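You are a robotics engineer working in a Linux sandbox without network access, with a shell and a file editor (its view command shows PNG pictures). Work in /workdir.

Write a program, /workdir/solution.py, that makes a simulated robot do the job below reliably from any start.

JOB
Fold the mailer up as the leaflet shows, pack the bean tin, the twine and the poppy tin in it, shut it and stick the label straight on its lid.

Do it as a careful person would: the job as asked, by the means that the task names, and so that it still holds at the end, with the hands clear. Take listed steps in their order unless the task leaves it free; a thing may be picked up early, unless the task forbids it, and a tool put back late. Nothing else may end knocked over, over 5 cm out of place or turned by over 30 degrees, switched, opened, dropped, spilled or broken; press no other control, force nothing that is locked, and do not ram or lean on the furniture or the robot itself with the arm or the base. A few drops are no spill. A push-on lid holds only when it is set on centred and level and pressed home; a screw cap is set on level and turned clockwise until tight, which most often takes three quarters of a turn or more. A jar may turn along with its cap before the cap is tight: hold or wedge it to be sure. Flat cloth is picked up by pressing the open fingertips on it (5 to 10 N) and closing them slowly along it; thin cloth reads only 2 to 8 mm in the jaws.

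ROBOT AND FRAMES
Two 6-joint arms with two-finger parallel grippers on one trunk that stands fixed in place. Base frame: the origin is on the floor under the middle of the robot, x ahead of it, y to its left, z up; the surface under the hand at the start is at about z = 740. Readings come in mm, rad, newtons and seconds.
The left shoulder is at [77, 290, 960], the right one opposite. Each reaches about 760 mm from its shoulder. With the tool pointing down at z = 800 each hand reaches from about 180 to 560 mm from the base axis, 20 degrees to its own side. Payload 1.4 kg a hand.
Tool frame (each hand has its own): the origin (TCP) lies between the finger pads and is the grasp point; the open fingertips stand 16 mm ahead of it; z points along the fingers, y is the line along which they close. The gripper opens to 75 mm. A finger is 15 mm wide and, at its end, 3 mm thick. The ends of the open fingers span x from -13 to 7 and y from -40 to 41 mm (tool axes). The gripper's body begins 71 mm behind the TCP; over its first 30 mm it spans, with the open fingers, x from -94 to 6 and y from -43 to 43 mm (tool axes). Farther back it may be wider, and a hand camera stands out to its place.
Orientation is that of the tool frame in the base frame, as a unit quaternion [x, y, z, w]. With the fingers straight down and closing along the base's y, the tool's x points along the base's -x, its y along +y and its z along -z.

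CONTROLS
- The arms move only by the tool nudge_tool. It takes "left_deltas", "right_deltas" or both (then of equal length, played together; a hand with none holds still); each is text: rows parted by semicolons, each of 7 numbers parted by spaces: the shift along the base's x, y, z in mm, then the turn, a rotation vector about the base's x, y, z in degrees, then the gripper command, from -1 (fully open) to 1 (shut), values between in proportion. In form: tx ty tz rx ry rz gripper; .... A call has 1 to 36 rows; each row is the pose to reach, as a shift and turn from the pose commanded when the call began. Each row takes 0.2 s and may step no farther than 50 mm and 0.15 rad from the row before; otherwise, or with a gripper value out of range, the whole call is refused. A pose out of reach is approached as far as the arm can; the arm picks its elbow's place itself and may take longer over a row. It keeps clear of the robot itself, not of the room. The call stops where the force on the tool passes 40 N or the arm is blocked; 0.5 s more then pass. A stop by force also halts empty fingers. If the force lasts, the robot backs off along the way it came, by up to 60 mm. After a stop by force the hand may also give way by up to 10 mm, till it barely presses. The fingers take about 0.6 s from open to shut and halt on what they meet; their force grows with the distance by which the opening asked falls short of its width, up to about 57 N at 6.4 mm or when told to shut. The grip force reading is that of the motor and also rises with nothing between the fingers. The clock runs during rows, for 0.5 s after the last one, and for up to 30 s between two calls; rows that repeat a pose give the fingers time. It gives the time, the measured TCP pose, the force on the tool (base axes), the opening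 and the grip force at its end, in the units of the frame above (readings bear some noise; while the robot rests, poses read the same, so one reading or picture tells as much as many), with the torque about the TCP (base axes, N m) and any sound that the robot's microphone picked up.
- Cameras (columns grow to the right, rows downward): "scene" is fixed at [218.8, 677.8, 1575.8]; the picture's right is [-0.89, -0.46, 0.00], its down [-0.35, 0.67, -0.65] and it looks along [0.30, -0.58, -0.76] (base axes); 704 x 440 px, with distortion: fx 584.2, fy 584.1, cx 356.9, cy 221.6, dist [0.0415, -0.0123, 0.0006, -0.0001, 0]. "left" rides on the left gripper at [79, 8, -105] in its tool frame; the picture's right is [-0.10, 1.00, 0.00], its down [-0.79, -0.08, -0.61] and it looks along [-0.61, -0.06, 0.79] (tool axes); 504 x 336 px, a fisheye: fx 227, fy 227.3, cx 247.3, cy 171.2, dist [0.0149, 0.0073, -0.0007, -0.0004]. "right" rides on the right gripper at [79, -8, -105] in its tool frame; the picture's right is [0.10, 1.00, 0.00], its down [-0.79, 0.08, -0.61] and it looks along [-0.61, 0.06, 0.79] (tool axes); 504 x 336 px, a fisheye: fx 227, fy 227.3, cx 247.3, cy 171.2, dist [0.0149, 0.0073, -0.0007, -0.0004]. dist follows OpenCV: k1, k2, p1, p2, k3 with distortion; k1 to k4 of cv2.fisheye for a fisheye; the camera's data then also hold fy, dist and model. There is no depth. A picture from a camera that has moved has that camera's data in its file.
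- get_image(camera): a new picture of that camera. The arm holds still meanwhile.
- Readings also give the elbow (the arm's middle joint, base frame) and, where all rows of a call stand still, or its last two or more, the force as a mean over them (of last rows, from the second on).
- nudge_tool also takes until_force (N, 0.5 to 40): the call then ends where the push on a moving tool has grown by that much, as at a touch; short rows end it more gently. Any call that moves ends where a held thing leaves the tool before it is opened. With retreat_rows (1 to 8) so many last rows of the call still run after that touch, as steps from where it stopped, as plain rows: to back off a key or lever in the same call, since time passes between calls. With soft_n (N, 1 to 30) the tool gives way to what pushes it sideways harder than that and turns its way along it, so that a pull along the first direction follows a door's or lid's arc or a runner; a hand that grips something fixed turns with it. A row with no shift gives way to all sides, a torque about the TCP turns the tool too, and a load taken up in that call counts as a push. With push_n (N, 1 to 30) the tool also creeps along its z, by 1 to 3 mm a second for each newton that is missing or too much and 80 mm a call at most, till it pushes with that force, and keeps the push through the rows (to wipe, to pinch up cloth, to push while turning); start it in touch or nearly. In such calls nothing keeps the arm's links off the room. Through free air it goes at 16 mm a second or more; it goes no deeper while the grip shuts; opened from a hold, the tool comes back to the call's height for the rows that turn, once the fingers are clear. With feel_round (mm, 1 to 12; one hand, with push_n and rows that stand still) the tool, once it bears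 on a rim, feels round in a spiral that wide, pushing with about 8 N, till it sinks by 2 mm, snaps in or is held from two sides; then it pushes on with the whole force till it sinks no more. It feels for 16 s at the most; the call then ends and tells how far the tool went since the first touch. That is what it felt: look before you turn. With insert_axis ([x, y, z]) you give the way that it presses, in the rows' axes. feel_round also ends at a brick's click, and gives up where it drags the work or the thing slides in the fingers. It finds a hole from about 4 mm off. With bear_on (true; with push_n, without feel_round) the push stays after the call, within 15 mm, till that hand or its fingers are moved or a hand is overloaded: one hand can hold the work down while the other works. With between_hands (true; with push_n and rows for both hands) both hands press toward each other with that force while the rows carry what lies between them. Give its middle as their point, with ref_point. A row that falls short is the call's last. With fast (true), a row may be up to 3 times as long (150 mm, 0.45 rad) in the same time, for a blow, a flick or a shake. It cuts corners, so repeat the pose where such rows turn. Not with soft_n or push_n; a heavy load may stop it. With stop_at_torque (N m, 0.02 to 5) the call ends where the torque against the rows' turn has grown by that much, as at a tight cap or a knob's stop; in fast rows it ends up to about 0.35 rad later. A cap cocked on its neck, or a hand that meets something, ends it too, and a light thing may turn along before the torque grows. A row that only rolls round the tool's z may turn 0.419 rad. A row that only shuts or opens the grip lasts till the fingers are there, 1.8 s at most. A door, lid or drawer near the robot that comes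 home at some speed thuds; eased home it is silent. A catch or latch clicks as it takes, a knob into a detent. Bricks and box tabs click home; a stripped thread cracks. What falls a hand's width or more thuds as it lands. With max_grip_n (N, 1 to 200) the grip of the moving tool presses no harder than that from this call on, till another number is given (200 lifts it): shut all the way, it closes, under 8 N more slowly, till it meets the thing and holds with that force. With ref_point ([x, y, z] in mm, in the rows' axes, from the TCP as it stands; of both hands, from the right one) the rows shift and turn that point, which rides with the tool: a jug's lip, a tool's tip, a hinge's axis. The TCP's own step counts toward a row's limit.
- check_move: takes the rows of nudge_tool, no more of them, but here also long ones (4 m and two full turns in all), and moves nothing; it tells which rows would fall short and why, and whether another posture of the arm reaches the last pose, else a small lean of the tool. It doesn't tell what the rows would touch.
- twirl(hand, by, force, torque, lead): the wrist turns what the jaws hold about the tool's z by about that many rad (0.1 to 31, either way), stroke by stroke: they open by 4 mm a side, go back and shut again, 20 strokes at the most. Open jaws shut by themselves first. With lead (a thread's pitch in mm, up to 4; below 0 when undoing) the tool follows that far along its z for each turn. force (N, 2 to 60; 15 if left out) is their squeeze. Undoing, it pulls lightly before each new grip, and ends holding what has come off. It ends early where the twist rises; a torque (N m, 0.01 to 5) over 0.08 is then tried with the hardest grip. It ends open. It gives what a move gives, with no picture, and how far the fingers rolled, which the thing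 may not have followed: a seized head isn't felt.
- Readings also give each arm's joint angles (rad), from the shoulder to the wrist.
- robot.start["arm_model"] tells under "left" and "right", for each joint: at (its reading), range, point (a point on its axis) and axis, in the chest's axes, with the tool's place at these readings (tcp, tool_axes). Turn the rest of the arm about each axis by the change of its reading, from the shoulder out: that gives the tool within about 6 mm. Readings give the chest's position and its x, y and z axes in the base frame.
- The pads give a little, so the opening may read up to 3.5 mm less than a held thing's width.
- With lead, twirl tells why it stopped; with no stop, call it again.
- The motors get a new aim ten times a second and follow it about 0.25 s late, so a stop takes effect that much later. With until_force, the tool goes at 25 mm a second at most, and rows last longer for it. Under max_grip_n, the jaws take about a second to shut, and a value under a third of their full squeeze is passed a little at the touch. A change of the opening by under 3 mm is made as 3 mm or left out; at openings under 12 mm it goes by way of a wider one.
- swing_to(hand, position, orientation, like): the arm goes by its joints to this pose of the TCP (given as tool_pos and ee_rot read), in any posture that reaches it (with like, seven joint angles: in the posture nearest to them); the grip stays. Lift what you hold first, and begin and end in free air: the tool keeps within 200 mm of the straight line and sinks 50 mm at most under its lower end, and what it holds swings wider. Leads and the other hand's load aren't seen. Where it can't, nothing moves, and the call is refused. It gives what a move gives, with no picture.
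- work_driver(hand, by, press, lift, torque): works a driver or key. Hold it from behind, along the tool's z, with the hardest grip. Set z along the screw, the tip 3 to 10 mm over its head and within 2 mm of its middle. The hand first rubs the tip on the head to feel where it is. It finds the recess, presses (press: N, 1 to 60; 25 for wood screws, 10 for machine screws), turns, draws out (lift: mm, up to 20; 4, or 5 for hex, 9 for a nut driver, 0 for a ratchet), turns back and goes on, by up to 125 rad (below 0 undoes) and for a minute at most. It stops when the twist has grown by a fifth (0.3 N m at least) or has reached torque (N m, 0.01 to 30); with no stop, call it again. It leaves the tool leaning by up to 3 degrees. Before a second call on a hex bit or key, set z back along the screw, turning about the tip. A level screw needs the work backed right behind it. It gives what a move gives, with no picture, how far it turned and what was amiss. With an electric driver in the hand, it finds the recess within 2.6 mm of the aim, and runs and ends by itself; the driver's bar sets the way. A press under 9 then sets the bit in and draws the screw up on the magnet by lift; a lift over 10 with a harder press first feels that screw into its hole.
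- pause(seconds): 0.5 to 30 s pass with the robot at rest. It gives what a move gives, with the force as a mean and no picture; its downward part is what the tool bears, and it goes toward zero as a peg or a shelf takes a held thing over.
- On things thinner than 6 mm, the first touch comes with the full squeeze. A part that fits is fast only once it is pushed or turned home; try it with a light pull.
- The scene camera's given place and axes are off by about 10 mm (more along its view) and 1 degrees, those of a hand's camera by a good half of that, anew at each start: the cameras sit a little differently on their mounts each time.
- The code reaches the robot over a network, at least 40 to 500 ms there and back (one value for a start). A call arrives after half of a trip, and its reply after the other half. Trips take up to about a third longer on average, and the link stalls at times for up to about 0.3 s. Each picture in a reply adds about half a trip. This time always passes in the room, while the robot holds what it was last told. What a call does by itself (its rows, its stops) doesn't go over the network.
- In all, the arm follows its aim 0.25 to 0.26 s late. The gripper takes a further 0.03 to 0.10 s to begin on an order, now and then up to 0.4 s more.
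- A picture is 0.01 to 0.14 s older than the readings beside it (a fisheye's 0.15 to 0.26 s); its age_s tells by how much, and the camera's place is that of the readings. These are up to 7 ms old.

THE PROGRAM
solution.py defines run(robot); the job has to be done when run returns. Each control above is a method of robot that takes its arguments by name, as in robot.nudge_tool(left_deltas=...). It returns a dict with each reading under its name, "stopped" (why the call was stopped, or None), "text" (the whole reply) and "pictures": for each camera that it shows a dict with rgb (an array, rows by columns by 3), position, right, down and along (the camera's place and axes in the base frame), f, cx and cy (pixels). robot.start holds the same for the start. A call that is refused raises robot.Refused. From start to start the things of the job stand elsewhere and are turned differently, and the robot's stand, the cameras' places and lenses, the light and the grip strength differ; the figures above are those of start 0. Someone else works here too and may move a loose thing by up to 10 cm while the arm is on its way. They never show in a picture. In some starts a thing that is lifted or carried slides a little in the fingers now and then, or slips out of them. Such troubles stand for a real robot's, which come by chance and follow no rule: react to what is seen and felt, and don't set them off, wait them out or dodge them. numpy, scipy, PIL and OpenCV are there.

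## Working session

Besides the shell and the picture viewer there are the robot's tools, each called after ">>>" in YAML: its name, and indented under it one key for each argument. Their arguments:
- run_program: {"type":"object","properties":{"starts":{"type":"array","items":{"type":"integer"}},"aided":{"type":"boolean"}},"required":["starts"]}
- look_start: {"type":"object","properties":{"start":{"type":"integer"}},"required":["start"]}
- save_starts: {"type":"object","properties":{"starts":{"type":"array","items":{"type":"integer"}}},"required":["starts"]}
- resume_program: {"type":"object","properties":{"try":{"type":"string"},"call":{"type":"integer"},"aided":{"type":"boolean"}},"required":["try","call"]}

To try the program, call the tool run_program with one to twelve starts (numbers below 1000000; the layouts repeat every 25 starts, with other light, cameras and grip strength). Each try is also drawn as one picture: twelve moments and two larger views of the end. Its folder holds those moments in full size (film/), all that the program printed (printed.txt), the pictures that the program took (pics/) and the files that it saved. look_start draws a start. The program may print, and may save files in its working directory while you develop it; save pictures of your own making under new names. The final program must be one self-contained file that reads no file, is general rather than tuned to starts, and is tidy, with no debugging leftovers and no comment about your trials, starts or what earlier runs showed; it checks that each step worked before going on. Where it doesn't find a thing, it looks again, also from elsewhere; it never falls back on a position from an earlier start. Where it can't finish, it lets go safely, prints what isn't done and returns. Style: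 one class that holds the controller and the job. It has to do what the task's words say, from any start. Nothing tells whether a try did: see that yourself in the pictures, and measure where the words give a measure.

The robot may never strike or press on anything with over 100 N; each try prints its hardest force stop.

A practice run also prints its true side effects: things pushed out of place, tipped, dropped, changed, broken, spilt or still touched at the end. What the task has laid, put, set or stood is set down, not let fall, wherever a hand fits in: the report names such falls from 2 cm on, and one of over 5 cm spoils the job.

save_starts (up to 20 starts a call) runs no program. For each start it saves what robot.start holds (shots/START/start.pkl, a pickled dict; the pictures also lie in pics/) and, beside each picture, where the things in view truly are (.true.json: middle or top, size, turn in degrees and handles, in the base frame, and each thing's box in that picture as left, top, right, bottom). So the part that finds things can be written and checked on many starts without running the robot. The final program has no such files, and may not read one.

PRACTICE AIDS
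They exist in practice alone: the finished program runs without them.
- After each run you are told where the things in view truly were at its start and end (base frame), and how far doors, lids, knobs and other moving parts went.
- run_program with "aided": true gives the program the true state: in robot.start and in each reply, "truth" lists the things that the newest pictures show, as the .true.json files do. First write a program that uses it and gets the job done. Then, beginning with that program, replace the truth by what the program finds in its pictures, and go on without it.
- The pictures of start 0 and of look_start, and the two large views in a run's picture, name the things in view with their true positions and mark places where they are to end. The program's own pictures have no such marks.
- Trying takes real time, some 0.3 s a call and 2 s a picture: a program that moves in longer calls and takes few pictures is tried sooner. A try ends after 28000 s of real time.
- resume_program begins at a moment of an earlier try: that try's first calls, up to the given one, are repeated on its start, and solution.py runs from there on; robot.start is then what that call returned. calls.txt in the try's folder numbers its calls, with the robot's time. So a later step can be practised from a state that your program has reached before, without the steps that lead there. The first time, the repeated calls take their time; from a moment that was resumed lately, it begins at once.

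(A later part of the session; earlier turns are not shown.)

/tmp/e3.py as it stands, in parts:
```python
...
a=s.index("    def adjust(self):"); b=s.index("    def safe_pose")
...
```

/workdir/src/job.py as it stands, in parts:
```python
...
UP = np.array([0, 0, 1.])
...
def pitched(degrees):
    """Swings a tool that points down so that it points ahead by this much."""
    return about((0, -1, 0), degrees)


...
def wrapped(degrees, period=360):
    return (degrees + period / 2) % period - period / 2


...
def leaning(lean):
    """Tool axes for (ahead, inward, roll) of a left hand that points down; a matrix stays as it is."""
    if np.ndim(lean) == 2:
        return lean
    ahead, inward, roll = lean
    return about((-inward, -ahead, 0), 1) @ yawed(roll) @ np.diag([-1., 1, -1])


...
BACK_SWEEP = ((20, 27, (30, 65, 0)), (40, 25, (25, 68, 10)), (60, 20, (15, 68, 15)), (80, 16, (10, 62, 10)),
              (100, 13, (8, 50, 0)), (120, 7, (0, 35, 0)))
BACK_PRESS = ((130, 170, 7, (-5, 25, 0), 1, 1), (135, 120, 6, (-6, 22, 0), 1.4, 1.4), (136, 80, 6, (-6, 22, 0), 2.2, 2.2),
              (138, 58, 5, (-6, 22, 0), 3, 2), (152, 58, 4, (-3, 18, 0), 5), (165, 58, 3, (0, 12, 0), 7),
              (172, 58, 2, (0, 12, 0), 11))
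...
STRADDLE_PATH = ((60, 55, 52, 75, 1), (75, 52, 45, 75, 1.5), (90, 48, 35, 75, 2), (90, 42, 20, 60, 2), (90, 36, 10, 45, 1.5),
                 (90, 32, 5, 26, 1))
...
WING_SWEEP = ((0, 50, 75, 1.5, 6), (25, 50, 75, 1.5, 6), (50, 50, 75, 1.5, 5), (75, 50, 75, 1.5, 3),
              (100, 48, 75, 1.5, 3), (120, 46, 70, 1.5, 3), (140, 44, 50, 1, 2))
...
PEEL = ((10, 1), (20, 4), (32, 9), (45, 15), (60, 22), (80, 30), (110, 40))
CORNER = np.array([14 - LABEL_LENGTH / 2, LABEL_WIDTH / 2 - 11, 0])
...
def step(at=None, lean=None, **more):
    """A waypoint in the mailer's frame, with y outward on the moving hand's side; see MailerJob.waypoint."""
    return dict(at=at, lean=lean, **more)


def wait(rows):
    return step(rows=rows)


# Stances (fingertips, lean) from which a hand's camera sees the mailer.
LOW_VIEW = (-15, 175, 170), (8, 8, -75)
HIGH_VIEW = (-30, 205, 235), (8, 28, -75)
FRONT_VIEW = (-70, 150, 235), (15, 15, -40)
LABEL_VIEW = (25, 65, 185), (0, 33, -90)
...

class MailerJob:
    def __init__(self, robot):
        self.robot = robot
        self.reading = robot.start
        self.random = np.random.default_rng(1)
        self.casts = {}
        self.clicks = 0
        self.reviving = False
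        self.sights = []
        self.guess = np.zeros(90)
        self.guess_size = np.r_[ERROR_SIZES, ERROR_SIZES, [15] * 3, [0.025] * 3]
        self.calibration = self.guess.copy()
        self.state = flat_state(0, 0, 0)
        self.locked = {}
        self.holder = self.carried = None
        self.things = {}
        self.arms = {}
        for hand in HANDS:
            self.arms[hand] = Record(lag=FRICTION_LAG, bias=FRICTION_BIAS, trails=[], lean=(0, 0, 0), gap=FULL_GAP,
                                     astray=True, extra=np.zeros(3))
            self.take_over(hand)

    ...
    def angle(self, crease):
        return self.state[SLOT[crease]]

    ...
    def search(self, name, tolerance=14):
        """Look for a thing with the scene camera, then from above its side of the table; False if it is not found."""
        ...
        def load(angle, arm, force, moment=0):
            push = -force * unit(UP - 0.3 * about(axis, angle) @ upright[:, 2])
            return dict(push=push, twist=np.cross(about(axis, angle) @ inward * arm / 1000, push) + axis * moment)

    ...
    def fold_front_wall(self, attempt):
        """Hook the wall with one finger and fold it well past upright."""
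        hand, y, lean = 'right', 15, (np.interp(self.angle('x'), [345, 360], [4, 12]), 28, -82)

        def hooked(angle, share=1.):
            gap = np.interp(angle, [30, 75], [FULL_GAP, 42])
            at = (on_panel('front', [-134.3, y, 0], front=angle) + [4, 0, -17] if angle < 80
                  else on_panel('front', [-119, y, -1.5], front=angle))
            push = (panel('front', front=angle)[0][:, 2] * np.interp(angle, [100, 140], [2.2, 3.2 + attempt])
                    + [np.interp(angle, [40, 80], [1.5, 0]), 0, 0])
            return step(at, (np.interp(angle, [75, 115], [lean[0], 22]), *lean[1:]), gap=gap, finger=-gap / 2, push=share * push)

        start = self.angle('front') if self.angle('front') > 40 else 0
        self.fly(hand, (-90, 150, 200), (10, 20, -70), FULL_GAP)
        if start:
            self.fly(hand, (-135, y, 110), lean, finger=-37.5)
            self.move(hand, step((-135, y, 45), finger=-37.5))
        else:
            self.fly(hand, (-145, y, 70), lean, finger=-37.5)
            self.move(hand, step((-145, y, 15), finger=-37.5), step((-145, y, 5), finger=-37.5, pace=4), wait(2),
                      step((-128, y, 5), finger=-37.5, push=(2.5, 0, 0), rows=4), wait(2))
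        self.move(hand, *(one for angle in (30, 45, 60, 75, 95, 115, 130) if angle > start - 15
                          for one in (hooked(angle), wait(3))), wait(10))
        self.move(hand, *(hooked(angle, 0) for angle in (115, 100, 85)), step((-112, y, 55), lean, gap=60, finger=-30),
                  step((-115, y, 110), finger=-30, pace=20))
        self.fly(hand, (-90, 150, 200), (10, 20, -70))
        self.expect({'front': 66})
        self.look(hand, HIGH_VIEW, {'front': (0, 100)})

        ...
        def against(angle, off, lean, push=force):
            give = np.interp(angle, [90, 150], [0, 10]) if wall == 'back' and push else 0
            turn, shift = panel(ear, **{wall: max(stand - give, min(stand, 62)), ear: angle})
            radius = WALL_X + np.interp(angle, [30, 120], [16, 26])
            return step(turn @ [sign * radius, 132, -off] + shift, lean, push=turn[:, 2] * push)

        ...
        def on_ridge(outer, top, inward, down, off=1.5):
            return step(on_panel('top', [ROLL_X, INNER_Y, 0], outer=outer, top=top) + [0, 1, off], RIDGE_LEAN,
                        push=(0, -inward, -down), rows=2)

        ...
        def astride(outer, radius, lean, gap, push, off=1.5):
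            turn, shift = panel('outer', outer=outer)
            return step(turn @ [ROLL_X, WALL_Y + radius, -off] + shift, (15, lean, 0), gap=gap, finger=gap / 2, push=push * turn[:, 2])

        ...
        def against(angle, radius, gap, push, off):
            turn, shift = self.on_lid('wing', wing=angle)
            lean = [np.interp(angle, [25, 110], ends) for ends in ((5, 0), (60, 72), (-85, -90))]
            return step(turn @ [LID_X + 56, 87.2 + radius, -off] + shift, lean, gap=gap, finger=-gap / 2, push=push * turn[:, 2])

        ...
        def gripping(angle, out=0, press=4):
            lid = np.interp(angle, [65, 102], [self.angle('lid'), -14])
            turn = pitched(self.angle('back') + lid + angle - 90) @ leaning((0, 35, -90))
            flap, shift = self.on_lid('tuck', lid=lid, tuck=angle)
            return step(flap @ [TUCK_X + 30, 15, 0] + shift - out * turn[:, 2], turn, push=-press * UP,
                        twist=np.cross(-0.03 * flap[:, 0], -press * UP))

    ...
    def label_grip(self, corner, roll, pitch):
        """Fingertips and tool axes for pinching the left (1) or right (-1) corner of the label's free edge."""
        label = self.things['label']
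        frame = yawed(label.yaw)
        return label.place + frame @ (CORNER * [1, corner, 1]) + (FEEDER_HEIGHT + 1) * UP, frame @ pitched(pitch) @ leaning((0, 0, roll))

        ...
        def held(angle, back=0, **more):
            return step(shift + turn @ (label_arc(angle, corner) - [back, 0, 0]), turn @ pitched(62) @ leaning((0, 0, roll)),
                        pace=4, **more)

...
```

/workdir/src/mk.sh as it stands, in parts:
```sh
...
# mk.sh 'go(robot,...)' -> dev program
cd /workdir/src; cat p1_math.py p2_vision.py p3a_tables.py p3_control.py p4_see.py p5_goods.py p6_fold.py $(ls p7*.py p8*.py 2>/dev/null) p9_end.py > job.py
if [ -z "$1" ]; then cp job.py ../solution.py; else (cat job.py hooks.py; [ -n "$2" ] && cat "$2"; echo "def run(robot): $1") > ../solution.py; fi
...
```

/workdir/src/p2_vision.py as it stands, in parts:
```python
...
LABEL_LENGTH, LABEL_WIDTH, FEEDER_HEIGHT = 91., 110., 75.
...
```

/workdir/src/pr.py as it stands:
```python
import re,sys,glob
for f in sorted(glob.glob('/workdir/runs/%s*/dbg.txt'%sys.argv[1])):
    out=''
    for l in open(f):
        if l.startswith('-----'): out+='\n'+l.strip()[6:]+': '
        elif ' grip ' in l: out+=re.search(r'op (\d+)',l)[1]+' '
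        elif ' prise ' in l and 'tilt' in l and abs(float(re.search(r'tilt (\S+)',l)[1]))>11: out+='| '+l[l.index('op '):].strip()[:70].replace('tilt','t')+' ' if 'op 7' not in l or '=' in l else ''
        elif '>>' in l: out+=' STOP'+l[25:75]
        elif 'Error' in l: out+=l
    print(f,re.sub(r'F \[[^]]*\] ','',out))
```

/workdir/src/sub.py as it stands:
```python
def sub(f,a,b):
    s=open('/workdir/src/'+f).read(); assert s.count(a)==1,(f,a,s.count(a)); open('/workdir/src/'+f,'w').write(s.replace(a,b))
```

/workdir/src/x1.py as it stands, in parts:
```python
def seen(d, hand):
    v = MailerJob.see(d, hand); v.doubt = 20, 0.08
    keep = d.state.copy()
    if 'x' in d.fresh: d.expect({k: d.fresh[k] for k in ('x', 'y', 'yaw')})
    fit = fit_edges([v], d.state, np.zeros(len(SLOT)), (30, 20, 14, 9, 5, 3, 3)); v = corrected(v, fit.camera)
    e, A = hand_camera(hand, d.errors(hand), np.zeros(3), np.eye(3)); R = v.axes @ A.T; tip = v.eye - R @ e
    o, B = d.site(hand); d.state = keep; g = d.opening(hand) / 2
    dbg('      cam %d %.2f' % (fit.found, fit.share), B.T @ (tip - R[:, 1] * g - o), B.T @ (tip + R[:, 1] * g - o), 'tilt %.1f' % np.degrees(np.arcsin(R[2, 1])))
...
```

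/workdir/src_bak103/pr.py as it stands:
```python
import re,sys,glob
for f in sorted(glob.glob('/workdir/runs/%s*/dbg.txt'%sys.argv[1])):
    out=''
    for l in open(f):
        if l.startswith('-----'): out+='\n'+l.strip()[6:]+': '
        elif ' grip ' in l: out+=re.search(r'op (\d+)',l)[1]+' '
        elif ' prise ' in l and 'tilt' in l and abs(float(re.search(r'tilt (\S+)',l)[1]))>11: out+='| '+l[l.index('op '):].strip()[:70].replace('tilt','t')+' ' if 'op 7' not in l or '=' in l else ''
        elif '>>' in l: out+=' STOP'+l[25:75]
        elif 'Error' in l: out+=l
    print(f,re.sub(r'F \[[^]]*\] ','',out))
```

```bash
cd /workdir/src; cat p7_pack.py p8_label.py
```

```text
    # ------------------------------------------------------------ packing

    def in_mailer(self, name):
        origin, axes = self.site('left')
        return bool(np.all(np.abs(axes.T @ (self.things[name].place - origin))[:2] < (WALL_X, WALL_Y)))

    def put_in(self, name):
        """Set a thing down in its place in the mailer; if it is lost on the way, find where it lies."""
        hand, (pitch, yaw, gap, way) = 'right', PACKING[name]
        path = [step(np.array(at, float), pitched(tilt) @ yawed(yaw) @ leaning((pitch, 0, 0)), pace=5) for *at, tilt in way]
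        beside, first, last, turn = (-55, 210, 120), path[0]['at'], path[-1]['at'], path[0]['lean']

        def past_the_rim():
            return not self.holding() or np.linalg.norm(self.where(hand) - first) < 11

        def enter(attempt):
            if attempt:
                self.move(hand, step((-25, first[1], 115), pace=15))
            self.fly(hand, beside, turn)
            if self.holding():
                self.look('left')
            if self.holding():
                self.fly(hand, (-25, first[1], 115), turn)
                self.move(hand, step((*first[:2], 95), pace=12), step(first, pace=8), wait(2))

        self.pick(name, [pitch])
        self.rise(hand, 110)
        self.until(f'the {name} does not go into the mailer', past_the_rim, enter)
        if self.holding():
            self.move(hand, *path[1:], step(push=(0, 0, -2), rows=3))
        arrived, over_it = self.holding(), np.all(np.abs(self.where(hand)[:2]) < (WALL_X, WALL_Y))
        self.carried = None
        if over_it:
            self.move(hand, step(gap=gap, rows=4), step(push=NO_PUSH), step(self.where(hand) - 40 * turn[:, 2], pace=8),
                      step(last - 135 * turn[:, 2], pace=20), max_grip_n=200)
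            self.fly(hand, beside, turn)
            self.things[name] = Record(place=self.waypoint(hand, last)['tip'], yaw=0)
        if not arrived and not self.search(name, 6 if over_it else 14) and not over_it:
            raise RuntimeError(f'the {name} is lost')

    def pack(self):
        for name in GOODS:
            self.until(f'the {name} is not in the mailer', lambda: self.in_mailer(name), lambda _: self.put_in(name), 5)

    # ------------------------------------------------------------ wings, tuck flap and lid

    def on_lid(self, name, **angles):
        """Turn and shift of a part of the lid, with the other creases as they stand."""
        return panel(name, **{'back': self.angle('back'), 'lid': self.angle('lid'), **angles})

    def fold_wing(self, hand):
        """Sweep the wing round with one finger, then pinch it flat on the lid."""
        def against(angle, radius, gap, push, off):
            turn, shift = self.on_lid('wing', wing=angle)
            lean = [np.interp(angle, [25, 110], ends) for ends in ((5, 0), (60, 72), (-85, -90))]
            return step(turn @ [LID_X + 56, 87.2 + radius, -off] + shift, lean, gap=gap, finger=-gap / 2, push=push * turn[:, 2])

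        turn, shift = self.on_lid('lid')
        flat, beside, lean = turn @ [190, 50, 3] + shift, ((0, 250, 160), (10, 40, -75)), (5, 60, -85)
        self.fly(hand, *beside, FULL_GAP)
        self.fly(hand, (90, 185, 130), lean, finger=-37.5)
        self.move(hand, against(0, 48, FULL_GAP, 0, 25), *(one for values in WING_SWEEP for one in (against(*values), wait(3))))
        self.move(hand, step(flat, gap=15, push=NO_PUSH, rows=4), step(gap=0, rows=4), max_grip_n=20)
        self.move(hand, step(flat - [12, 0, 0], gap=60, rows=4), step(flat + [-15, 60, 0], pace=12),
                  step(flat + [-15, 130, 20], lean, pace=20), step(*beside, pace=30), max_grip_n=200)
        self.fly(hand, *HIGH_VIEW)
        self.expect({hand + ' wing': 93})

    def fold_wings(self):
        def act(hand):
            self.hold_front_wall(OTHER[hand], -35, WING_ROOM)
            self.fold_wing(hand)
            self.release_front_wall({hand + ' wing': (0, 110), 'lid': (-15, 25)})

        self.look('right')
        for hand in HANDS:
            self.until(f'the {hand} wing is not in', lambda: self.angle(hand + ' wing') > 76, lambda _: act(hand))

    def fold_tuck(self, hand='left'):
        """Pinch the flap from above and turn it down toward the robot."""
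        def gripping(angle, out=0, press=4):
            lid = np.interp(angle, [65, 102], [self.angle('lid'), -14])
            turn = pitched(self.angle('back') + lid + angle - 90) @ leaning((0, 35, -90))
            flap, shift = self.on_lid('tuck', lid=lid, tuck=angle)
            return step(flap @ [TUCK_X + 30, 15, 0] + shift - out * turn[:, 2], turn, push=-press * UP,
                        twist=np.cross(-0.03 * flap[:, 0], -press * UP))

        start = max(0, self.angle('tuck'))
        self.fly(hand, (-20, 220, 290), (10, 45, -85), 45)
        self.move(hand, {**gripping(start, 70, 0), 'pace': 25}, gripping(start, 0, 0), step(gap=0, rows=5), max_grip_n=20)
        self.move(hand, *(one for angle in (start, 20, 45, 70, 90, 102) if angle >= start for one in (gripping(angle), wait(3))))
        self.move(hand, wait(5), gripping(80, 0, 3), gripping(65, 0, 2), gripping(58, 0, 0), step(gap=45, rows=3),
                  {**gripping(58, 80, 0), 'pace': 20}, max_grip_n=200)
        self.expect({'tuck': 54})
        self.look(hand, HIGH_VIEW, {'tuck': (0, 90), 'lid': (-15, 25)})

    def swing_lid_shut(self, hand='left', y=-14):
        """With one finger behind the lid and one on the flap, steer the flap inside the front wall; then press the lid home."""
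        def tool(pitch):
            return pitched(pitch) @ leaning((0, 25, -90))

        def straddling(lid, tuck, radius, gap, pitch, on_flap, on_lid=0, off=1.5):
            (flap, shift), cover = self.on_lid('tuck', lid=lid, tuck=tuck), self.on_lid('lid', lid=lid)[0]
            return step(flap @ [TUCK_X + radius, y, -off] + shift, tool(pitch), gap=gap, finger=-gap / 2,
                        push=on_flap * (flap[:, 2] if tuck > 90 else -cover[:, 0]) + on_lid * cover[:, 2])

        def pressing(lid, radius, gap, pitch, push):
            cover, shift = self.on_lid('lid', lid=lid)
            return step(cover @ [LID_X + radius, y, -1.5] + shift, tool(pitch), gap=gap, finger=gap / 2, push=push * cover[:, 2], rows=3)

        lid, tuck = self.angle('lid'), self.angle('tuck')
        pitch, upright = max(12, 0.55 * lid), lid < 28
        if not upright:
            self.fly(OTHER[hand], (80, 200, 110), (0, 55, 0), 0)
            self.move(OTHER[hand], step((84, 110, 66), (-3, 56, 0), pace=20), step((84, 16, 58)), step((WALL_X + 9, 16, 58), pace=3))
        self.fly(hand, (-30, 120, 280), (10, 35, -85), 64)
        self.move(hand, {**straddling(lid, tuck, 42, 64, pitch + 3, 0, off=45), 'pace': 25}, straddling(lid, tuck, 42, 64, pitch, 0, off=8))
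        self.arms[hand].extra, first, lid = np.zeros(3), lid, min(lid + 4, 42)
        for values in ((first, tuck + 8, 42, 64, pitch, 1), (lid, max(90, tuck), 42, 62, pitch, 1.8), (lid, 106, 44, 54, pitch, 2.2),
                       (lid, 118, 46, 44, pitch, 2, 0.7), (lid, 135, 46, 33, pitch, 1, 0.5), (lid, 135, 46, 33, pitch, 1, 0.5),
                       (lid + 4, 114, 44, 44, pitch + 2, 1.5, 0.7)):
            self.insist(hand, straddling(*values))
        for values in (one for one in LID_SWING if one[0] > lid + 8):
            self.insist(hand, straddling(*values))
            if upright and 40 < values[0] < 60:
                self.state[:2] -= LID_DRAG / 2 * level(self.angle('yaw'))[:2]
        for values in LID_PRESS:
            self.move(hand, pressing(*values), wait(3))
        self.move(hand, wait(10), *(pressing(angle, 90, FULL_GAP, 3, 0) for angle in (90, 80, 55)))
        self.rise(hand, 200)
        if not upright:
            self.move(OTHER[hand], step((85, 16, 58)), step((85, 130, 80), pace=20), step((40, 230, 140), pace=30))
        self.expect({'lid': 90, 'tuck': 90, 'left wing': 90, 'right wing': 90})
        self.look(hand, HIGH_VIEW, {'lid': (10, 92), 'tuck': (50, 110)})

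    def shut(self):
        self.fly('right', (-70, 270, 170), (10, 20, -75))
        self.look('left')
        self.until('the tuck flap is not folded', lambda: self.angle('tuck') > 42, lambda _: self.fold_tuck())
        self.until('the lid does not stay shut', lambda: self.angle('lid') > 75, lambda _: self.swing_lid_shut(), 5)


    # ------------------------------------------------------------ the label

    def label_grip(self, corner, roll, pitch):
        """Fingertips and tool axes for pinching the left (1) or right (-1) corner of the label's free edge."""
        label = self.things['label']
        frame = yawed(label.yaw)
        return label.place + frame @ (CORNER * [1, corner, 1]) + (FEEDER_HEIGHT + 1) * UP, frame @ pitched(pitch) @ leaning((0, 0, roll))

    def plan_label_grip(self):
        """The corner, roll and pitch that the left arm has most room for."""
        def merit(choice):
            (corner, roll, pitch), frame = choice, yawed(self.things['label'].yaw)
            tip, turn = self.label_grip(*choice)
            places = [tip + frame @ offset - turn @ TIP for offset in ((-26, 0, 50), (-24, 0, 3), (0, 0, 0), (3, -40 * corner, 110))]
            room = min(inverse('left', place, turn)[1] - (clear_of_trunk(place, turn)[0] - place)[0] / 50 for place in places)
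            return min(room, 0.15) - (62 - pitch) / 200 + 0.01 * corner - roll / 3000

        return max(((corner, roll, pitch) for corner in (1, -1) for roll in (-90, 90) for pitch in (62, 54, 46, 38, 30)), key=merit)

    def turn_mailer(self, corner, roll):
        """Turn the shut mailer clockwise, by one end of its front wall, till the left wrist can lay the label square on it."""
        def within_range():
            point = self.waypoint('left', label_arc(3, corner), pitched(62) @ leaning((0, 0, roll)))
            return reach_margin('left', point['tip'], point['turn']) > 0.1

        def push(attempt):
            start, share = np.array([-WALL_X - 6, 76, 22]), 0.4 if attempt else 1
            end = start + 125 * share * level(14)
            self.fly('left', start + [-25, 0, 120], (20, 8, -70), 0)
            self.move('left', step(start + [-25, 0, 40], pace=20), step(start - [11, 0, 0]), step(start, push=(2, 0, 0), pace=4),
                      step(end, pace=6), wait(3), step(end + [-28, 12, 8], push=NO_PUSH), step(end + [-50, 22, 120], pace=20))
            self.state[:2] += 88 * share * level(self.angle('yaw') - 5)[:2]
            self.expect({'yaw': self.angle('yaw') - 28 * share})
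            self.park('left')
            self.look('right')

        self.until('the shut mailer cannot be turned', within_range, push)

    def approach_label(self):
        """Stand over the label till the hand's camera confirms its place; gives the grip."""
        for _ in range(4):
            before, grip = self.things['label'], self.plan_label_grip()
            self.turn_mailer(*grip[:2])
            tip, turn = self.label_grip(*grip)
            self.travel('left', tip + yawed(before.yaw) @ [-10, 0, 110], turn, 30)
            seen = self.spot(self.see('left'), 'label')
            if seen and np.linalg.norm(seen.place - before.place) < 12 and abs(seen.yaw - before.yaw) < 6:
                return grip
            self.spread_arms()
            self.find('label')
            if np.linalg.norm(self.things['label'].place - before.place) < 5:
                self.travel('left', tip + yawed(before.yaw) @ [-10, 0, 110], turn, 30)
                return grip
        raise RuntimeError('the label does not show clearly')

    def peel_label(self, corner, roll, pitch):
        """Pinch a corner and peel it up and inward."""
        hand, frame = 'left', yawed(self.things['label'].yaw)
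        tip, turn = self.label_grip(corner, roll, pitch)
        self.glide(hand, dict(tip=tip + frame @ [-26, 0, 50], pace=15), dict(tip=tip + frame @ [-24, 0, 3], pace=8), dict(rows=2))
        tip = tip - 0.5 * (self.pose(hand)[0] - self.arms[hand].goal[0])
        self.glide(hand, dict(tip=tip, pace=4), dict(rows=2), dict(gap=0, rows=6), max_grip_n=30)
        tip = self.pose(hand)[0]
        self.glide(hand, *(one for up, inward in PEEL for one in (dict(tip=tip + frame @ [3, -inward * corner, up], pace=5), dict(rows=3))))

    def label_on_lid(self):
        """Place and yaw of the label in the mailer's frame, judged by its far edge; None if there is no label."""
        self.look('right', LABEL_VIEW)
        view, (origin, axes) = self.see('right'), self.site('left')
        rows, columns = np.nonzero(colour_of(view, 'label')[0])
        x, y = axes[:2, :2].T @ (onto_level(view, sight_lines(view, np.c_[columns, rows]), TABLE + LID_HEIGHT + 5) - origin[:2]).T
        far = (x > 12) & (x < WALL_X + 2) & (np.abs(y) < 88)
        if far.sum() < 200:
            return None
        x, y = x[far], y[far]
        middle = np.percentile(y, [1, 99]).mean()
        places = np.linspace(-40, 40, 11)
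        edge = np.array([x[np.abs(y - middle - place) < 4].max(initial=0) for place in places])
        slope, distance = theilslopes(edge, places)[:2]
        return Record(place=np.array([distance - LABEL_LENGTH / 2, middle + 30 * slope, 0]), yaw=-np.degrees(np.arctan(slope)))

    def lay_label(self, corner, roll):
        """Touch the far edge down, square the label by sight and lower it; False if the fingers prove empty.

        The glue holds on to the lower finger, so the other hand pins the label while the fingers draw out.
        """
        def held(angle, back=0, **more):
            return step(shift + turn @ (label_arc(angle, corner) - [back, 0, 0]), turn @ pitched(62) @ leaning((0, 0, roll)),
                        pace=4, **more)

        shift, turn, lower = np.zeros(3), np.eye(3), 7 * np.sign(roll)
        self.move('left', step(held(45)['at'] + 30 * UP, held(45)['lean'], pace=35), wait(1))
        self.look('right')
        self.move('left', *(one for angle in (45, 38, 30, 22, 15) for one in (held(angle), wait(3))))
        for _ in range(3):
            seen = self.label_on_lid()
            if seen is None:
                self.rise('left', 200)
                return False
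            if abs(seen.yaw) < 1.5 and np.linalg.norm(seen.place) < 6:
                break
            back = yawed(-np.clip(seen.yaw, -12, 12))
            shift, turn = back @ (shift - seen.place), back @ turn
            self.move('left', held(15, rows=4), wait(3))
        self.move('left', held(8), wait(3), held(3), wait(3))
        self.fly('right', (28, -6, 135), (-10, 30, -90), 0)
        self.move('right', step((28, -6, 88)), step((28, -6, 76), pace=4))
        self.bear_down('right', 10)
        self.move('left', held(3, gap=14, finger=lower, rows=4), max_grip_n=200)
        self.move('left', *(one for back in (6, 12, 20, 30, 42) for one in (held(3, back, finger=lower), wait(3))),
                  step(held(3, 42)['at'] + [0, 15, 60]))
        self.move('right', step(push=NO_PUSH, rows=2), step((28, -6, 100)))
        return True

    def tap(self, places, force):
        self.move('right', *(one for x, y in places for one in (
            step((x, y, 88), (5, 15, -30), pace=15), step((x, y, 74)), step(push=(0, 0, -force), rows=2),
            step((x - 3, y, 88), push=NO_PUSH, rows=2))))

    def press_label(self):
        """Press the label on all over and the lid home once more, and check both."""
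        def shut_by_touch(force):
            self.move('right', step((-42, 0, 95)), step((-42, 0, 74), pace=6))
            self.bear_down('right', force)
            height = self.where('right')[2]
            self.move('right', step((-45, 0, 95), push=NO_PUSH, rows=3))
            return height < LID_HEIGHT + 6

        self.park('left')
        self.look('right')
        self.fly('right', (30, 44, 125), (5, 15, -30), 0)
        for x in (30, 0, -30):
            self.tap([(x, y) for y in (44, 22, 0, -22, -44)], 5)
        home = any(shut_by_touch(force) for force in (12, 18, 24))
        self.rise('right', 160)
        seen = self.label_on_lid()
        self.look('right', HIGH_VIEW, {'lid': (50, 92)})
        if not home or self.angle('lid') < 76:
            raise RuntimeError('the lid is not quite shut')
        if seen is None or abs(seen.yaw) > 5:
            raise RuntimeError('the label is not straight on the lid')

    def stick_label(self):
        def fetch():
            self.spread_arms()
            self.find('label')
            self.park('left')
            self.look('right')
            corner, roll, pitch = self.approach_label()
            self.peel_label(corner, roll, pitch)
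            return self.lay_label(corner, roll)

        if not any(fetch() for _ in range(3)):
            raise RuntimeError('the label does not come off its backing')
```

```bash
cd /workdir/src; awk 'length>125{print FILENAME":"FNR": "length}' p*.py | grep -v "^pr.py" | wc -l; awk 'length>130{print FILENAME":"FNR": "$0}' p[1-9]*.py; sed -n 1,60p p2_vision.py; python3 - <<'E'
import ast,re
s=open('job.py').read(); t=ast.parse(s)
names=[n.name for n in ast.walk(t) if isinstance(n,ast.FunctionDef)]+[x.id for n in t.body if isinstance(n,ast.Assign) for tg in n.targets for x in ast.walk(tg) if isinstance(x,ast.Name)]
print('unused',[n for n in names if len(re.findall(r'\b'+n+r'\b',s))<2])
for f in ast.walk(t):
    if isinstance(f,ast.FunctionDef):
        st={x.id for x in ast.walk(f) if isinstance(x,ast.Name) and isinstance(x.ctx,ast.Store)}|{a.arg for a in f.args.args}
        ld={x.id for x in ast.walk(f) if isinstance(x,ast.Name) and isinstance(x.ctx,ast.Load)}
        u=st-ld-{'_','self'}
        if u: print(f.name,u)
print(len(s.splitlines()))
E
```

```text
45
p4_see.py:119:         sight.slopes = np.column_stack([self.misfit(sight, self.calibration + nudge) - self.misfit(sight, self.calibration - nudge)
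p5_goods.py:46:         return distances([*panel_outlines(self.state), *outlines, *(self.footprint(name) for name in self.things if name != without)])
p5_goods.py:86:             if np.linalg.norm(seen.place - before.place) < 12 and (name == 'twine' or abs(wrapped(seen.yaw - before.yaw, 180)) < 12):
p6_fold.py:17:             swept += [(outline[:, :2] - [x, y]) * (1 + abs(yaw) / 1000) + [x, y] for outline in panel_outlines(flat_state(x, y, turn))]
p6_fold.py:145:         self.move(hand, step(push=NO_PUSH, rows=2), turned(foot + 22 * UP, arm, top - 8), turned(foot + 110 * UP, arm, 0, pace=25))
p6_fold.py:189:         self.move(hand, *(one for angle, off, lean in BACK_SWEEP if angle > start for one in (behind(angle, 215, off, lean), wait(2))))
p6_fold.py:340:         self.move(hand, *(swung(angle, (5 + angle / 9, 35 - angle / 9, 0), 0.8) for angle in (8, 20, 35, 50, 65, 80, 95, 110)), wait(3))
p6_fold.py:397:         self.move(hand, on_ridge(90, 70, 2, 3), *(on_ridge(outer, 52, 0, 1) for outer in (78, 66, 55)), on_ridge(55, 52, 0, 0, 70))
p6_fold.py:403:             return step(turn @ [ROLL_X, WALL_Y + radius, -off] + shift, (15, lean, 0), gap=gap, finger=gap / 2, push=push * turn[:, 2])
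p7_pack.py:109:             return step(cover @ [LID_X + radius, y, -1.5] + shift, tool(pitch), gap=gap, finger=gap / 2, push=push * cover[:, 2], rows=3)
p7_pack.py:115:             self.move(OTHER[hand], step((84, 110, 66), (-3, 56, 0), pace=20), step((84, 16, 58)), step((WALL_X + 9, 16, 58), pace=3))
p7_pack.py:117:         self.move(hand, {**straddling(lid, tuck, 42, 64, pitch + 3, 0, off=45), 'pace': 25}, straddling(lid, tuck, 42, 64, pitch, 0, off=8))
p7_pack.py:119:         for values in ((first, tuck + 8, 42, 64, pitch, 1), (lid, max(90, tuck), 42, 62, pitch, 1.8), (lid, 106, 44, 54, pitch, 2.2),
p8_label.py:8:         return label.place + frame @ (CORNER * [1, corner, 1]) + (FEEDER_HEIGHT + 1) * UP, frame @ pitched(pitch) @ leaning((0, 0, roll))
p8_label.py:15:             places = [tip + frame @ offset - turn @ TIP for offset in ((-26, 0, 50), (-24, 0, 3), (0, 0, 0), (3, -40 * corner, 110))]
p8_label.py:19:         return max(((corner, roll, pitch) for corner in (1, -1) for roll in (-90, 90) for pitch in (62, 54, 46, 38, 30)), key=merit)
p8_label.py:65:         self.glide(hand, *(one for up, inward in PEEL for one in (dict(tip=tip + frame @ [3, -inward * corner, up], pace=5), dict(rows=3))))
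# ---------------------------------------------------------------- pictures

CARD_TINT = np.array([0.46, 0.21])      # logs of green over red and of green over blue, in white light
MAP_CORNER, MAP_CELL, MAP_SIZE = np.array([60., -620]), 4., (225, 320)


def project(view, points):
    lens = view.lens
    x, y, z = np.moveaxis((np.asarray(points, float) - view.eye) @ view.axes, -1, 0)
    k = lens['dist']
    if lens['model'] == 'fisheye':
        radius = np.hypot(x, y) + 1e-9
        angle = np.arctan2(radius, z)
        scale = angle * np.polyval([*k[3::-1], 1], angle ** 2) / radius
    else:
        z = np.maximum(z, 1e-6)
        scale = np.polyval([k[1], k[0], 1], np.minimum((x * x + y * y) / z ** 2, 2)) / z
    return np.stack([lens['cx'] + lens['f'] * x * scale, lens['cy'] + lens['fy'] * y * scale], -1)


def sight_lines(view, pixels):
    """Unit vectors from the camera through these pixels."""
    lens = view.lens
    x, y = (pixels[..., 0] - lens['cx']) / lens['f'], (pixels[..., 1] - lens['cy']) / lens['fy']
    fisheye = lens['model'] == 'fisheye'
    terms = [*lens['dist'][3 if fisheye else 1::-1], 1]
    seen = radius = np.hypot(x, y) + 1e-9
    for _ in range(5):
        radius = seen / np.polyval(terms, radius ** 2)
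    angle = radius if fisheye else np.arctan(radius)
    return np.stack([x * np.sin(angle) / seen, y * np.sin(angle) / seen, np.cos(angle)], -1) @ view.axes.T


def onto_level(view, lines, height=TABLE):
    """Where lines of sight meet a level plane (x and y)."""
    return view.eye[:2] + lines[..., :2] * (height - view.eye[2]) / np.minimum(lines[..., 2:], -1e-3)


def sample(image, pixels):
    flat = np.asarray(pixels, np.float32).reshape(len(pixels), -1, 2)
    return cv2.remap(image, flat, None, cv2.INTER_LINEAR).reshape(pixels.shape[:-1])


def tints(rgb):
    smooth = cv2.GaussianBlur(rgb.astype(np.float32), (0, 0), 0.7) + 4
    return smooth, np.log(smooth[..., 1:2] / smooth[..., ::2])


def colour_cast(view, rgb):
    """The camera's colour cast, from the green card on the table before the robot; None if it sees too little of it."""
    smooth, tint = tints(rgb)
    pixels = project(view, map_points()[30:160, 80:250])
    bright, over_red, over_blue = (sample(layer, pixels) for layer in (smooth[..., 1], tint[..., 0], tint[..., 1]))
    card = (over_red > 0.28) & (over_blue > 0) & (bright > 60)
    return np.median([over_red[card], over_blue[card]], axis=1) - CARD_TINT if card.sum() > 1500 else None


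def colour_layers(rgb, cast):
    """Images that tell green card, wood and the rest apart."""
    smooth, tint = tints(rgb)
unused ['run', '__init__']
peel_label {'turn'}
2212
```

```bash
cd /workdir; cp -r src src_bak108; cd src; grep -n "for one in (" p[1-9]*.py | cut -c1-200
```

```text
p6_fold.py:189:        self.move(hand, *(one for angle, off, lean in BACK_SWEEP if angle > start for one in (behind(angle, 215, off, lean), wait(2))))
p6_fold.py:190:        self.move(hand, *(one for values in BACK_PRESS for one in (behind(*values), wait(3))))
p6_fold.py:218:                          for one in (hooked(angle), wait(3))), wait(10))
p6_fold.py:291:        self.move(hand, *(one for values in path for one in (against(*values), wait(3))), wait(8))
p6_fold.py:395:        self.move(hand, *(one for outer in (60, 70, 80, 90) if outer > start for one in (on_ridge(outer, 42, 3, 3), wait(2))))
p6_fold.py:407:        self.move(hand, *(one for values in STRADDLE_PATH for one in (astride(*values), wait(3))))
p7_pack.py:62:        self.move(hand, against(0, 48, FULL_GAP, 0, 25), *(one for values in WING_SWEEP for one in (against(*values), wait(3))))
p7_pack.py:91:        self.move(hand, *(one for angle in (start, 20, 45, 70, 90, 102) if angle >= start for one in (gripping(angle), wait(3))))
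p8_label.py:65:        self.glide(hand, *(one for up, inward in PEEL for one in (dict(tip=tip + frame @ [3, -inward * corner, up], pace=5), dict(rows=3))))
p8_label.py:95:        self.move('left', *(one for angle in (45, 38, 30, 22, 15) for one in (held(angle), wait(3))))
p8_label.py:111:        self.move('left', *(one for back in (6, 12, 20, 30, 42) for one in (held(3, back, finger=lower), wait(3))),
p8_label.py:117:        self.move('right', *(one for x, y in places for one in (
```

```bash
cd /workdir/src; cat > /tmp/tidy.py <<'E'
import sys; sys.path.insert(0,'/workdir/src')
from sub import sub
sub('p3_control.py',"""def wait(rows):
    return step(rows=rows)
""","""def wait(rows):
    return step(rows=rows)


def dwelling(rows, steps):
    \"\"\"These steps with a wait after each, in which the soft arm catches up.\"\"\"
    return [part for one in steps for part in (one, wait(rows))]
""")
sub('p3_control.py',"""class MailerJob:
    def __init__(self, robot):
""","""class MailerJob:
    \"\"\"Drives both arms, follows the mailer and the goods by sight, and does the job stage by stage.\"\"\"

    def __init__(self, robot):
""")
sub('p3_control.py',"        self.holder = self.carried = None\n","        self.holder = self.carried = None\n        self.table = self.work_x = self.work_y = self.hold_x = None\n")
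f='p6_fold.py'
sub(f,"*(one for angle, off, lean in BACK_SWEEP if angle > start for one in (behind(angle, 215, off, lean), wait(2))))","*dwelling(2, (behind(angle, 215, off, lean) for angle, off, lean in BACK_SWEEP if angle > start)))")
sub(f,"*(one for values in BACK_PRESS for one in (behind(*values), wait(3))))","*dwelling(3, (behind(*values) for values in BACK_PRESS)))")
sub(f,"""*(one for angle in (30, 45, 60, 75, 95, 115, 130) if angle > start - 15
                          for one in (hooked(angle), wait(3))), wait(10))""","""*dwelling(3, (hooked(angle) for angle in (30, 45, 60, 75, 95, 115, 130) if angle > start - 15)),
                  wait(10))""")
sub(f,"*(one for values in path for one in (against(*values), wait(3))), wait(8))","*dwelling(3, (against(*values) for values in path)), wait(8))")
sub(f,"*(one for outer in (60, 70, 80, 90) if outer > start for one in (on_ridge(outer, 42, 3, 3), wait(2))))","*dwelling(2, (on_ridge(outer, 42, 3, 3) for outer in (60, 70, 80, 90) if outer > start)))")
sub(f,"*(one for values in STRADDLE_PATH for one in (astride(*values), wait(3))))","*dwelling(3, (astride(*values) for values in STRADDLE_PATH)))")
f='p7_pack.py'
sub(f,"*(one for values in WING_SWEEP for one in (against(*values), wait(3))))","*dwelling(3, (against(*values) for values in WING_SWEEP)))")
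sub(f,"*(one for angle in (start, 20, 45, 70, 90, 102) if angle >= start for one in (gripping(angle), wait(3))))","*dwelling(3, (gripping(angle) for angle in (start, 20, 45, 70, 90, 102) if angle >= start)))")
f='p8_label.py'
sub(f,"*(one for up, inward in PEEL for one in (dict(tip=tip + frame @ [3, -inward * corner, up], pace=5), dict(rows=3))))","*dwelling(3, (dict(tip=tip + frame @ [3, -inward * corner, up], pace=5) for up, inward in PEEL)))")
sub(f,"*(one for angle in (45, 38, 30, 22, 15) for one in (held(angle), wait(3))))","*dwelling(3, (held(angle) for angle in (45, 38, 30, 22, 15))))")
sub(f,"*(one for back in (6, 12, 20, 30, 42) for one in (held(3, back, finger=lower), wait(3))),","*dwelling(3, (held(3, back, finger=lower) for back in (6, 12, 20, 30, 42))),")
sub(f,"        tip, turn = self.label_grip(corner, roll, pitch)\n        self.glide","        tip = self.label_grip(corner, roll, pitch)[0]\n        self.glide")
E
python3 /tmp/tidy.py; ./mk.sh; cat > wrap.py <<'E'
import ast,glob,io,tokenize,re,sys
LIM=120
def cuts(line, stack):
    """yield (index after which to cut, depth, indent) ; stack = open bracket columns from earlier lines"""
    st=list(stack); q=None; i=0; out=[]
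    while i<len(line):
        c=line[i]
        if q:
            if c==q: q=None
        elif c in '\'"': q=c
        elif c=='#': break
        elif c in '([{': st.append(i+1)
        elif c in ')]}': st.pop()
        elif c==' ' and st and line[:i].strip():
            rest=line[i+1:]
            if line[i-1]==',' and not re.search(r'\b(for|lambda) [\w, ]*$',line[:i]): out.append((i,len(st),st[-1],0))
            elif re.match(r'(for|if|else|and|or) ',rest): out.append((i,len(st),st[-1],-.5 if rest.startswith('for') else 0.2))
            elif re.match(r'[-+&|] ',rest): out.append((i,len(st),st[-1],0.6))
        i+=1
    return out,st
for f in sorted(glob.glob('p[1-9]*.py')):
    L=open(f).read().split('\n'); O=[]; stack=[]; doc=False
    while L:
        line=L.pop(0)
        if '"""' in line or doc or line.strip().startswith('#'):
            doc^=line.count('"""')%2==1; O.append(line)
            if len(line)>LIM: print('TEXT',f,line.strip())
            continue
        C,st=cuts(line,stack)
        if len(line)>LIM:
            ok=[c for c in C if c[0]<=LIM and c[2]+len(line)-c[0]-1<=LIM and c[2]<c[0]-12]
            best=min(ok,key=lambda c:(c[1]+c[3],-c[0]),default=None)
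            if best is None or best[2]>62: print('HAND',f,line.strip())
            else:
                L.insert(0,' '*best[2]+line[best[0]+1:]); line=line[:best[0]]; st=cuts(line,stack)[1]
        stack=st; O.append(line)
    open(f,'w').write('\n'.join(O))
E
cp job.py /tmp/before.py; python3 wrap.py; ./mk.sh; python3 -c "
import ast; print(ast.dump(ast.parse(open('/tmp/before.py').read()))==ast.dump(ast.parse(open('job.py').read())))"
```

```text
TEXT p3_control.py """Run through (joints, gap, load), commanding ahead by the joints' friction and by their give under the load."""
HAND p5_goods.py if self.table.near - 30 < x < self.table.far + 70 and sides[0] < y < sides[1] and (x < self.table.far or y < -200):
HAND p5_goods.py if np.linalg.norm(seen.place - before.place) < 12 and (name == 'twine' or abs(wrapped(seen.yaw - before.yaw, 180)) < 12):
TEXT p6_fold.py """Where a fingertip has to start and end to draw the mailer toward a place, clear of all else; and the state after it."""
TEXT p6_fold.py """Hold the mailer by its front wall, and that wall upright, at a place where the other arm reaches all round."""
HAND p6_fold.py first = self.angle(f'{hand} {ear}') if self.angle(f'{hand} {ear}') > 10 else min(-8, self.angle(f'{hand} {ear}'))
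TEXT p7_pack.py """With one finger behind the lid and one on the flap, steer the flap inside the front wall; then press the lid home."""
HAND p8_label.py return label.place + frame @ (CORNER * [1, corner, 1]) + (FEEDER_HEIGHT + 1) * UP, frame @ pitched(pitch) @ leaning((0, 0, roll))
TEXT p8_label.py """Turn the shut mailer clockwise, by one end of its front wall, till the left wrist can lay the label square on it."""
True
```

```bash
cd /workdir/src; cat > /tmp/tidy2.py <<'E'
import sys; sys.path.insert(0,'/workdir/src')
from sub import sub
sub('p3_control.py',"commanding ahead by the joints' friction and by their give under the load.","commanding ahead by the joints' friction and their give under load.")
sub('p5_goods.py',"            if self.table.near - 30 < x < self.table.far + 70 and sides[0] < y < sides[1] and (x < self.table.far or y < -200):","            if self.table.near - 30 < x < self.table.far + 70 * (y < -200) and sides[0] < y < sides[1]:")
sub('p5_goods.py',"""            if np.linalg.norm(seen.place - before.place) < 12 and (name == 'twine' or abs(wrapped(seen.yaw - before.yaw, 180)) < 12):""","""            turned = name != 'twine' and abs(wrapped(seen.yaw - before.yaw, 180)) >= 12
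            if np.linalg.norm(seen.place - before.place) < 12 and not turned:""")
sub('p6_fold.py',"Where a fingertip has to start and end to draw the mailer toward a place, clear of all else; and the state after it.","Start and end of a fingertip that draws the mailer toward a place, clear of all else; and the new state.")
sub('p6_fold.py',"Hold the mailer by its front wall, and that wall upright, at a place where the other arm reaches all round.","Hold the mailer by its front wall, and that wall upright, where the other arm reaches all round.")
sub('p6_fold.py',"""        first = self.angle(f'{hand} {ear}') if self.angle(f'{hand} {ear}') > 10 else min(-8, self.angle(f'{hand} {ear}'))
""","""        now = self.angle(f'{hand} {ear}')
        first = now if now > 10 else min(-8, now)
""")
sub('p7_pack.py',"With one finger behind the lid and one on the flap, steer the flap inside the front wall; then press the lid home.","Steer the flap inside the front wall, one finger on it and one behind the lid; then press the lid home.")
sub('p8_label.py',"        return label.place + frame @ (CORNER * [1, corner, 1]) + (FEEDER_HEIGHT + 1) * UP, frame @ pitched(pitch) @ leaning((0, 0, roll))","        tip = label.place + frame @ (CORNER * [1, corner, 1]) + (FEEDER_HEIGHT + 1) * UP\n        return tip, frame @ pitched(pitch) @ leaning((0, 0, roll))")
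sub('p8_label.py',"Turn the shut mailer clockwise, by one end of its front wall, till the left wrist can lay the label square on it.","Push the shut mailer round, clockwise, till the left wrist can lay the label square on it.")
E
python3 /tmp/tidy2.py; ./mk.sh; awk 'length>120{print FNR": "$0}' job.py; grep -n -B1 -A1 '^$' job.py | awk -F'[-:]' 'NF' >/dev/null; python3 - <<'E'
import re
s=open('job.py').read()
print([s[:m.start()].count('\n')+1 for m in re.finditer(r'\n\n\n+    ',s)], [s[:m.start()].count('\n')+1 for m in re.finditer(r'[^\n]\n\n?(def |class |# -----)',s)], [s[:m.start()].count('\n')+1 for m in re.finditer(r'\n\n\n\n',s)])
print([l for l in s.split('\n') if re.search(r'(#|""").*\b(start \d|run \d|trial|earlier|tried|debug|TODO)',l)])
print([l.strip() for l in s.split('\n') if 'print(' in l or 'open(' in l or 'truth' in l])
E
sed -n 60,200p p2_vision.py
```

```text
[2058] [24, 446, 740] []
[]
['def footprint(self, name, margin=0):', '*(self.footprint(name) for name in self.things if name != without)])', 'others = [np.float32(self.footprint(other)) for other in self.things if other != name]', 'and ((drawn([self.footprint(name, 4)]) & zone).any() or self.grasp(name, [12]) is None)]', "feeder = drawn([self.footprint('label')])", 'room = distances([self.footprint(name)', "| (on_map(distances([self.footprint('label')]), tips) < 90)).any(0) | (stretch > 140)", "print(f'The {hand} hand could not withdraw: {trouble}')", "print(f'Setback in {name}: {trouble}.')", 'print(f\'Not done: {", ".join(name for name, _ in stages)}.\')']
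    smooth, tint = tints(rgb)
    over_red, over_blue = np.moveaxis(tint - cast, -1, 0).astype(np.float32)
    bright = smooth[..., 1]
    green = (over_red > 0.22) & (over_blue > 0.07) & (bright > 22)
    wood = (over_red < -0.05) & (over_red > -0.35) & (over_blue > 0.11) & (over_blue < 0.6) & (bright > 35)
    return dict(over_red=over_red, over_blue=over_blue, bright=bright, green=green, wood=wood,
                excess=bright * (1 - np.exp(-over_red)))


def usable_part(view):
    """The picture without its rim and without the gripper that carries the camera."""
    blind = np.pad(np.zeros(np.subtract(view.green.shape, 2), bool), 1, constant_values=True)
    if view.camera != 'scene':
        dark = np.uint8((view.bright < 105) & ~view.green & ~view.wood)
        dark = cv2.connectedComponents(cv2.morphologyEx(dark, cv2.MORPH_OPEN, np.ones((5, 5), np.uint8)))[1]
        own = np.unique(dark[-8, [20, dark.shape[1] // 2, -20]])
        blind |= np.isin(dark, own[own > 0])
    return np.float32(cv2.dilate(np.uint8(blind), np.ones((9, 9), np.uint8)) == 0)


def map_points():
    cells = np.stack(np.indices(MAP_SIZE), -1) * MAP_CELL + MAP_CORNER
    return np.dstack([cells, np.full(MAP_SIZE, TABLE)])


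def drawn(outlines):
    """A map of the table with these outlines filled in."""
    image = np.zeros(MAP_SIZE, np.uint8)
    for outline in outlines:
        cells = (np.asarray(outline)[:, :2] - MAP_CORNER) / MAP_CELL
        cv2.fillPoly(image, [np.round(cells[:, ::-1] * 16).clip(-3e4, 3e4).astype(np.int32)], 1, shift=4)
    return image


def distances(outlines):
    """For each place on the table, the distance to these outlines; negative inside them."""
    taken = drawn(outlines)
    return (cv2.distanceTransform(1 - taken, cv2.DIST_L2, 5) - cv2.distanceTransform(taken, cv2.DIST_L2, 5)) * MAP_CELL


def on_map(image, places):
    """A map's values at places that are given as complex numbers."""
    cells = (places - complex(*MAP_CORNER)) / MAP_CELL
    return image[tuple(np.rint(part).astype(int).clip(0, size - 1)
                       for part, size in zip((cells.real, cells.imag), MAP_SIZE))]


def blank_rim():
    """Points round the flat mailer, in its own frame, as complex numbers."""
    contour = cv2.findContours(drawn(panel_outlines(flat_state(400, 0, 0))), cv2.RETR_EXTERNAL,
                               cv2.CHAIN_APPROX_NONE)[0][0]
    return (contour[::6, 0, ::-1] * MAP_CELL + MAP_CORNER) @ [1, 1j] - 400


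def from_above(view, layer):
    return sample(np.float32(layer), project(view, map_points()))


def table_top(view):
    """A map of the bare table and the card on it."""
    top = cv2.morphologyEx(np.uint8(from_above(view, view.wood | view.green) > 0.5), cv2.MORPH_CLOSE,
                           np.ones((3, 3), np.uint8))
    regions = cv2.connectedComponents(top)[1]
    return regions == np.bincount(regions[top > 0]).argmax()


# ---------------------------------------------------------------- fitting the mailer to pictures

def edge_marks(spacing=7):
    """Points along all panel edges: their panel, place in the flat blank and direction."""
    parts, places, directions = [], [], []
    for part, (*_, outline) in enumerate(PANELS.values()):
        corners = np.array([(x, y, 0) for x, y in outline])
        for start, end in zip(corners, np.roll(corners, -1, axis=0)):
            count = int(np.linalg.norm(end - start) // spacing)
            parts += [part] * count
            places += [start + (end - start) * (k + 0.5) / count for k in range(count)]
            directions += [unit(end - start)] * count
    return np.array(parts), np.array(places), np.array(directions)


def blank_raster():
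    """Which panel each square millimetre of the flat blank belongs to, as a bit."""
    raster = np.zeros((480, 520), np.int32)
    for part, (*_, outline) in enumerate(PANELS.values()):
        filled = cv2.fillPoly(np.zeros(raster.shape, np.uint8),
                              [np.int32(np.round((np.array(outline) + RASTER_ZERO)[:, ::-1] * 16))], 1, shift=4)
        raster |= filled.astype(np.int32) << part
    return raster


def carried_by():
    """[panel, crease]: whether folding that crease moves that panel."""
    table = np.eye(len(PARTS), dtype=bool)
    for part, parent in enumerate(PARENTS):
        if parent is not None:
            table[part] |= table[parent]
    return table


RASTER_ZERO = np.array([145, 260])
MARK_PARTS, MARK_PLACES, MARK_DIRECTIONS = edge_marks()
RASTER, CARRIED = blank_raster(), carried_by()


def depths(frames, eye, lines):
    """[panel, line]: how far along each line of sight each panel is met (inf: not at all)."""
    turns, shifts = frames
    start = np.einsum('kij,ki->kj', turns, eye - shifts)[:, None]
    along = lines @ turns
    depth = -start[..., 2] / (along[..., 2] + 1e-12)
    cells = np.clip(start[..., :2] + depth[..., None] * along[..., :2] + RASTER_ZERO + 0.5,
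                    0, np.array(RASTER.shape) - 1).astype(int)
    hit = RASTER[cells[..., 0], cells[..., 1]] >> np.arange(len(PARTS))[:, None] & 1
    return np.where((hit > 0) & (depth > 0), depth, np.inf)


def unhidden(view, lines, distances):
    """Whether things this far along the lines of sight are clear of the arms."""
    offsets = view.arms[:, :3] - view.eye
    along = lines @ offsets.T
    aside = (offsets ** 2).sum(1) - along ** 2
    return ~((aside < view.arms[:, 3] ** 2) & (along > 0) & (along < np.reshape(distances, (-1, 1)))).any(1)


def silhouette(view, frames):
    """Edge marks on the mailer's outline as this camera sees it, with their outward normals in the picture."""
    turns, shifts = frames[0][MARK_PARTS], frames[1][MARK_PARTS]
    middle = np.einsum('nij,nj->ni', turns, MARK_PLACES) + shifts
    facing = np.sign(((view.eye - middle) * turns[..., 2]).sum(1, keepdims=True))
    points = middle + facing * turns[..., 2] * CARD / 2
    pixels = project(view, middle)
    tangents = project(view, middle + np.einsum('nij,nj->ni', turns, MARK_DIRECTIONS)) - pixels
    normals = tangents[:, ::-1] * [1, -1] / (np.linalg.norm(tangents, axis=1, keepdims=True) + 1e-9)
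    ahead, behind = (np.isfinite(depths(frames, view.eye, sight_lines(view, pixels + normals * k))).any(0)
                     for k in (2.5, -2.5))
    distances = np.linalg.norm(middle - view.eye, axis=1)
    keep = ((ahead != behind) & (sample(view.usable, pixels) > 0.99)
            & unhidden(view, (middle - view.eye) / distances[:, None], distances))
    return MARK_PARTS[keep], points[keep], np.where(ahead[:, None], -normals, normals)[keep]
```

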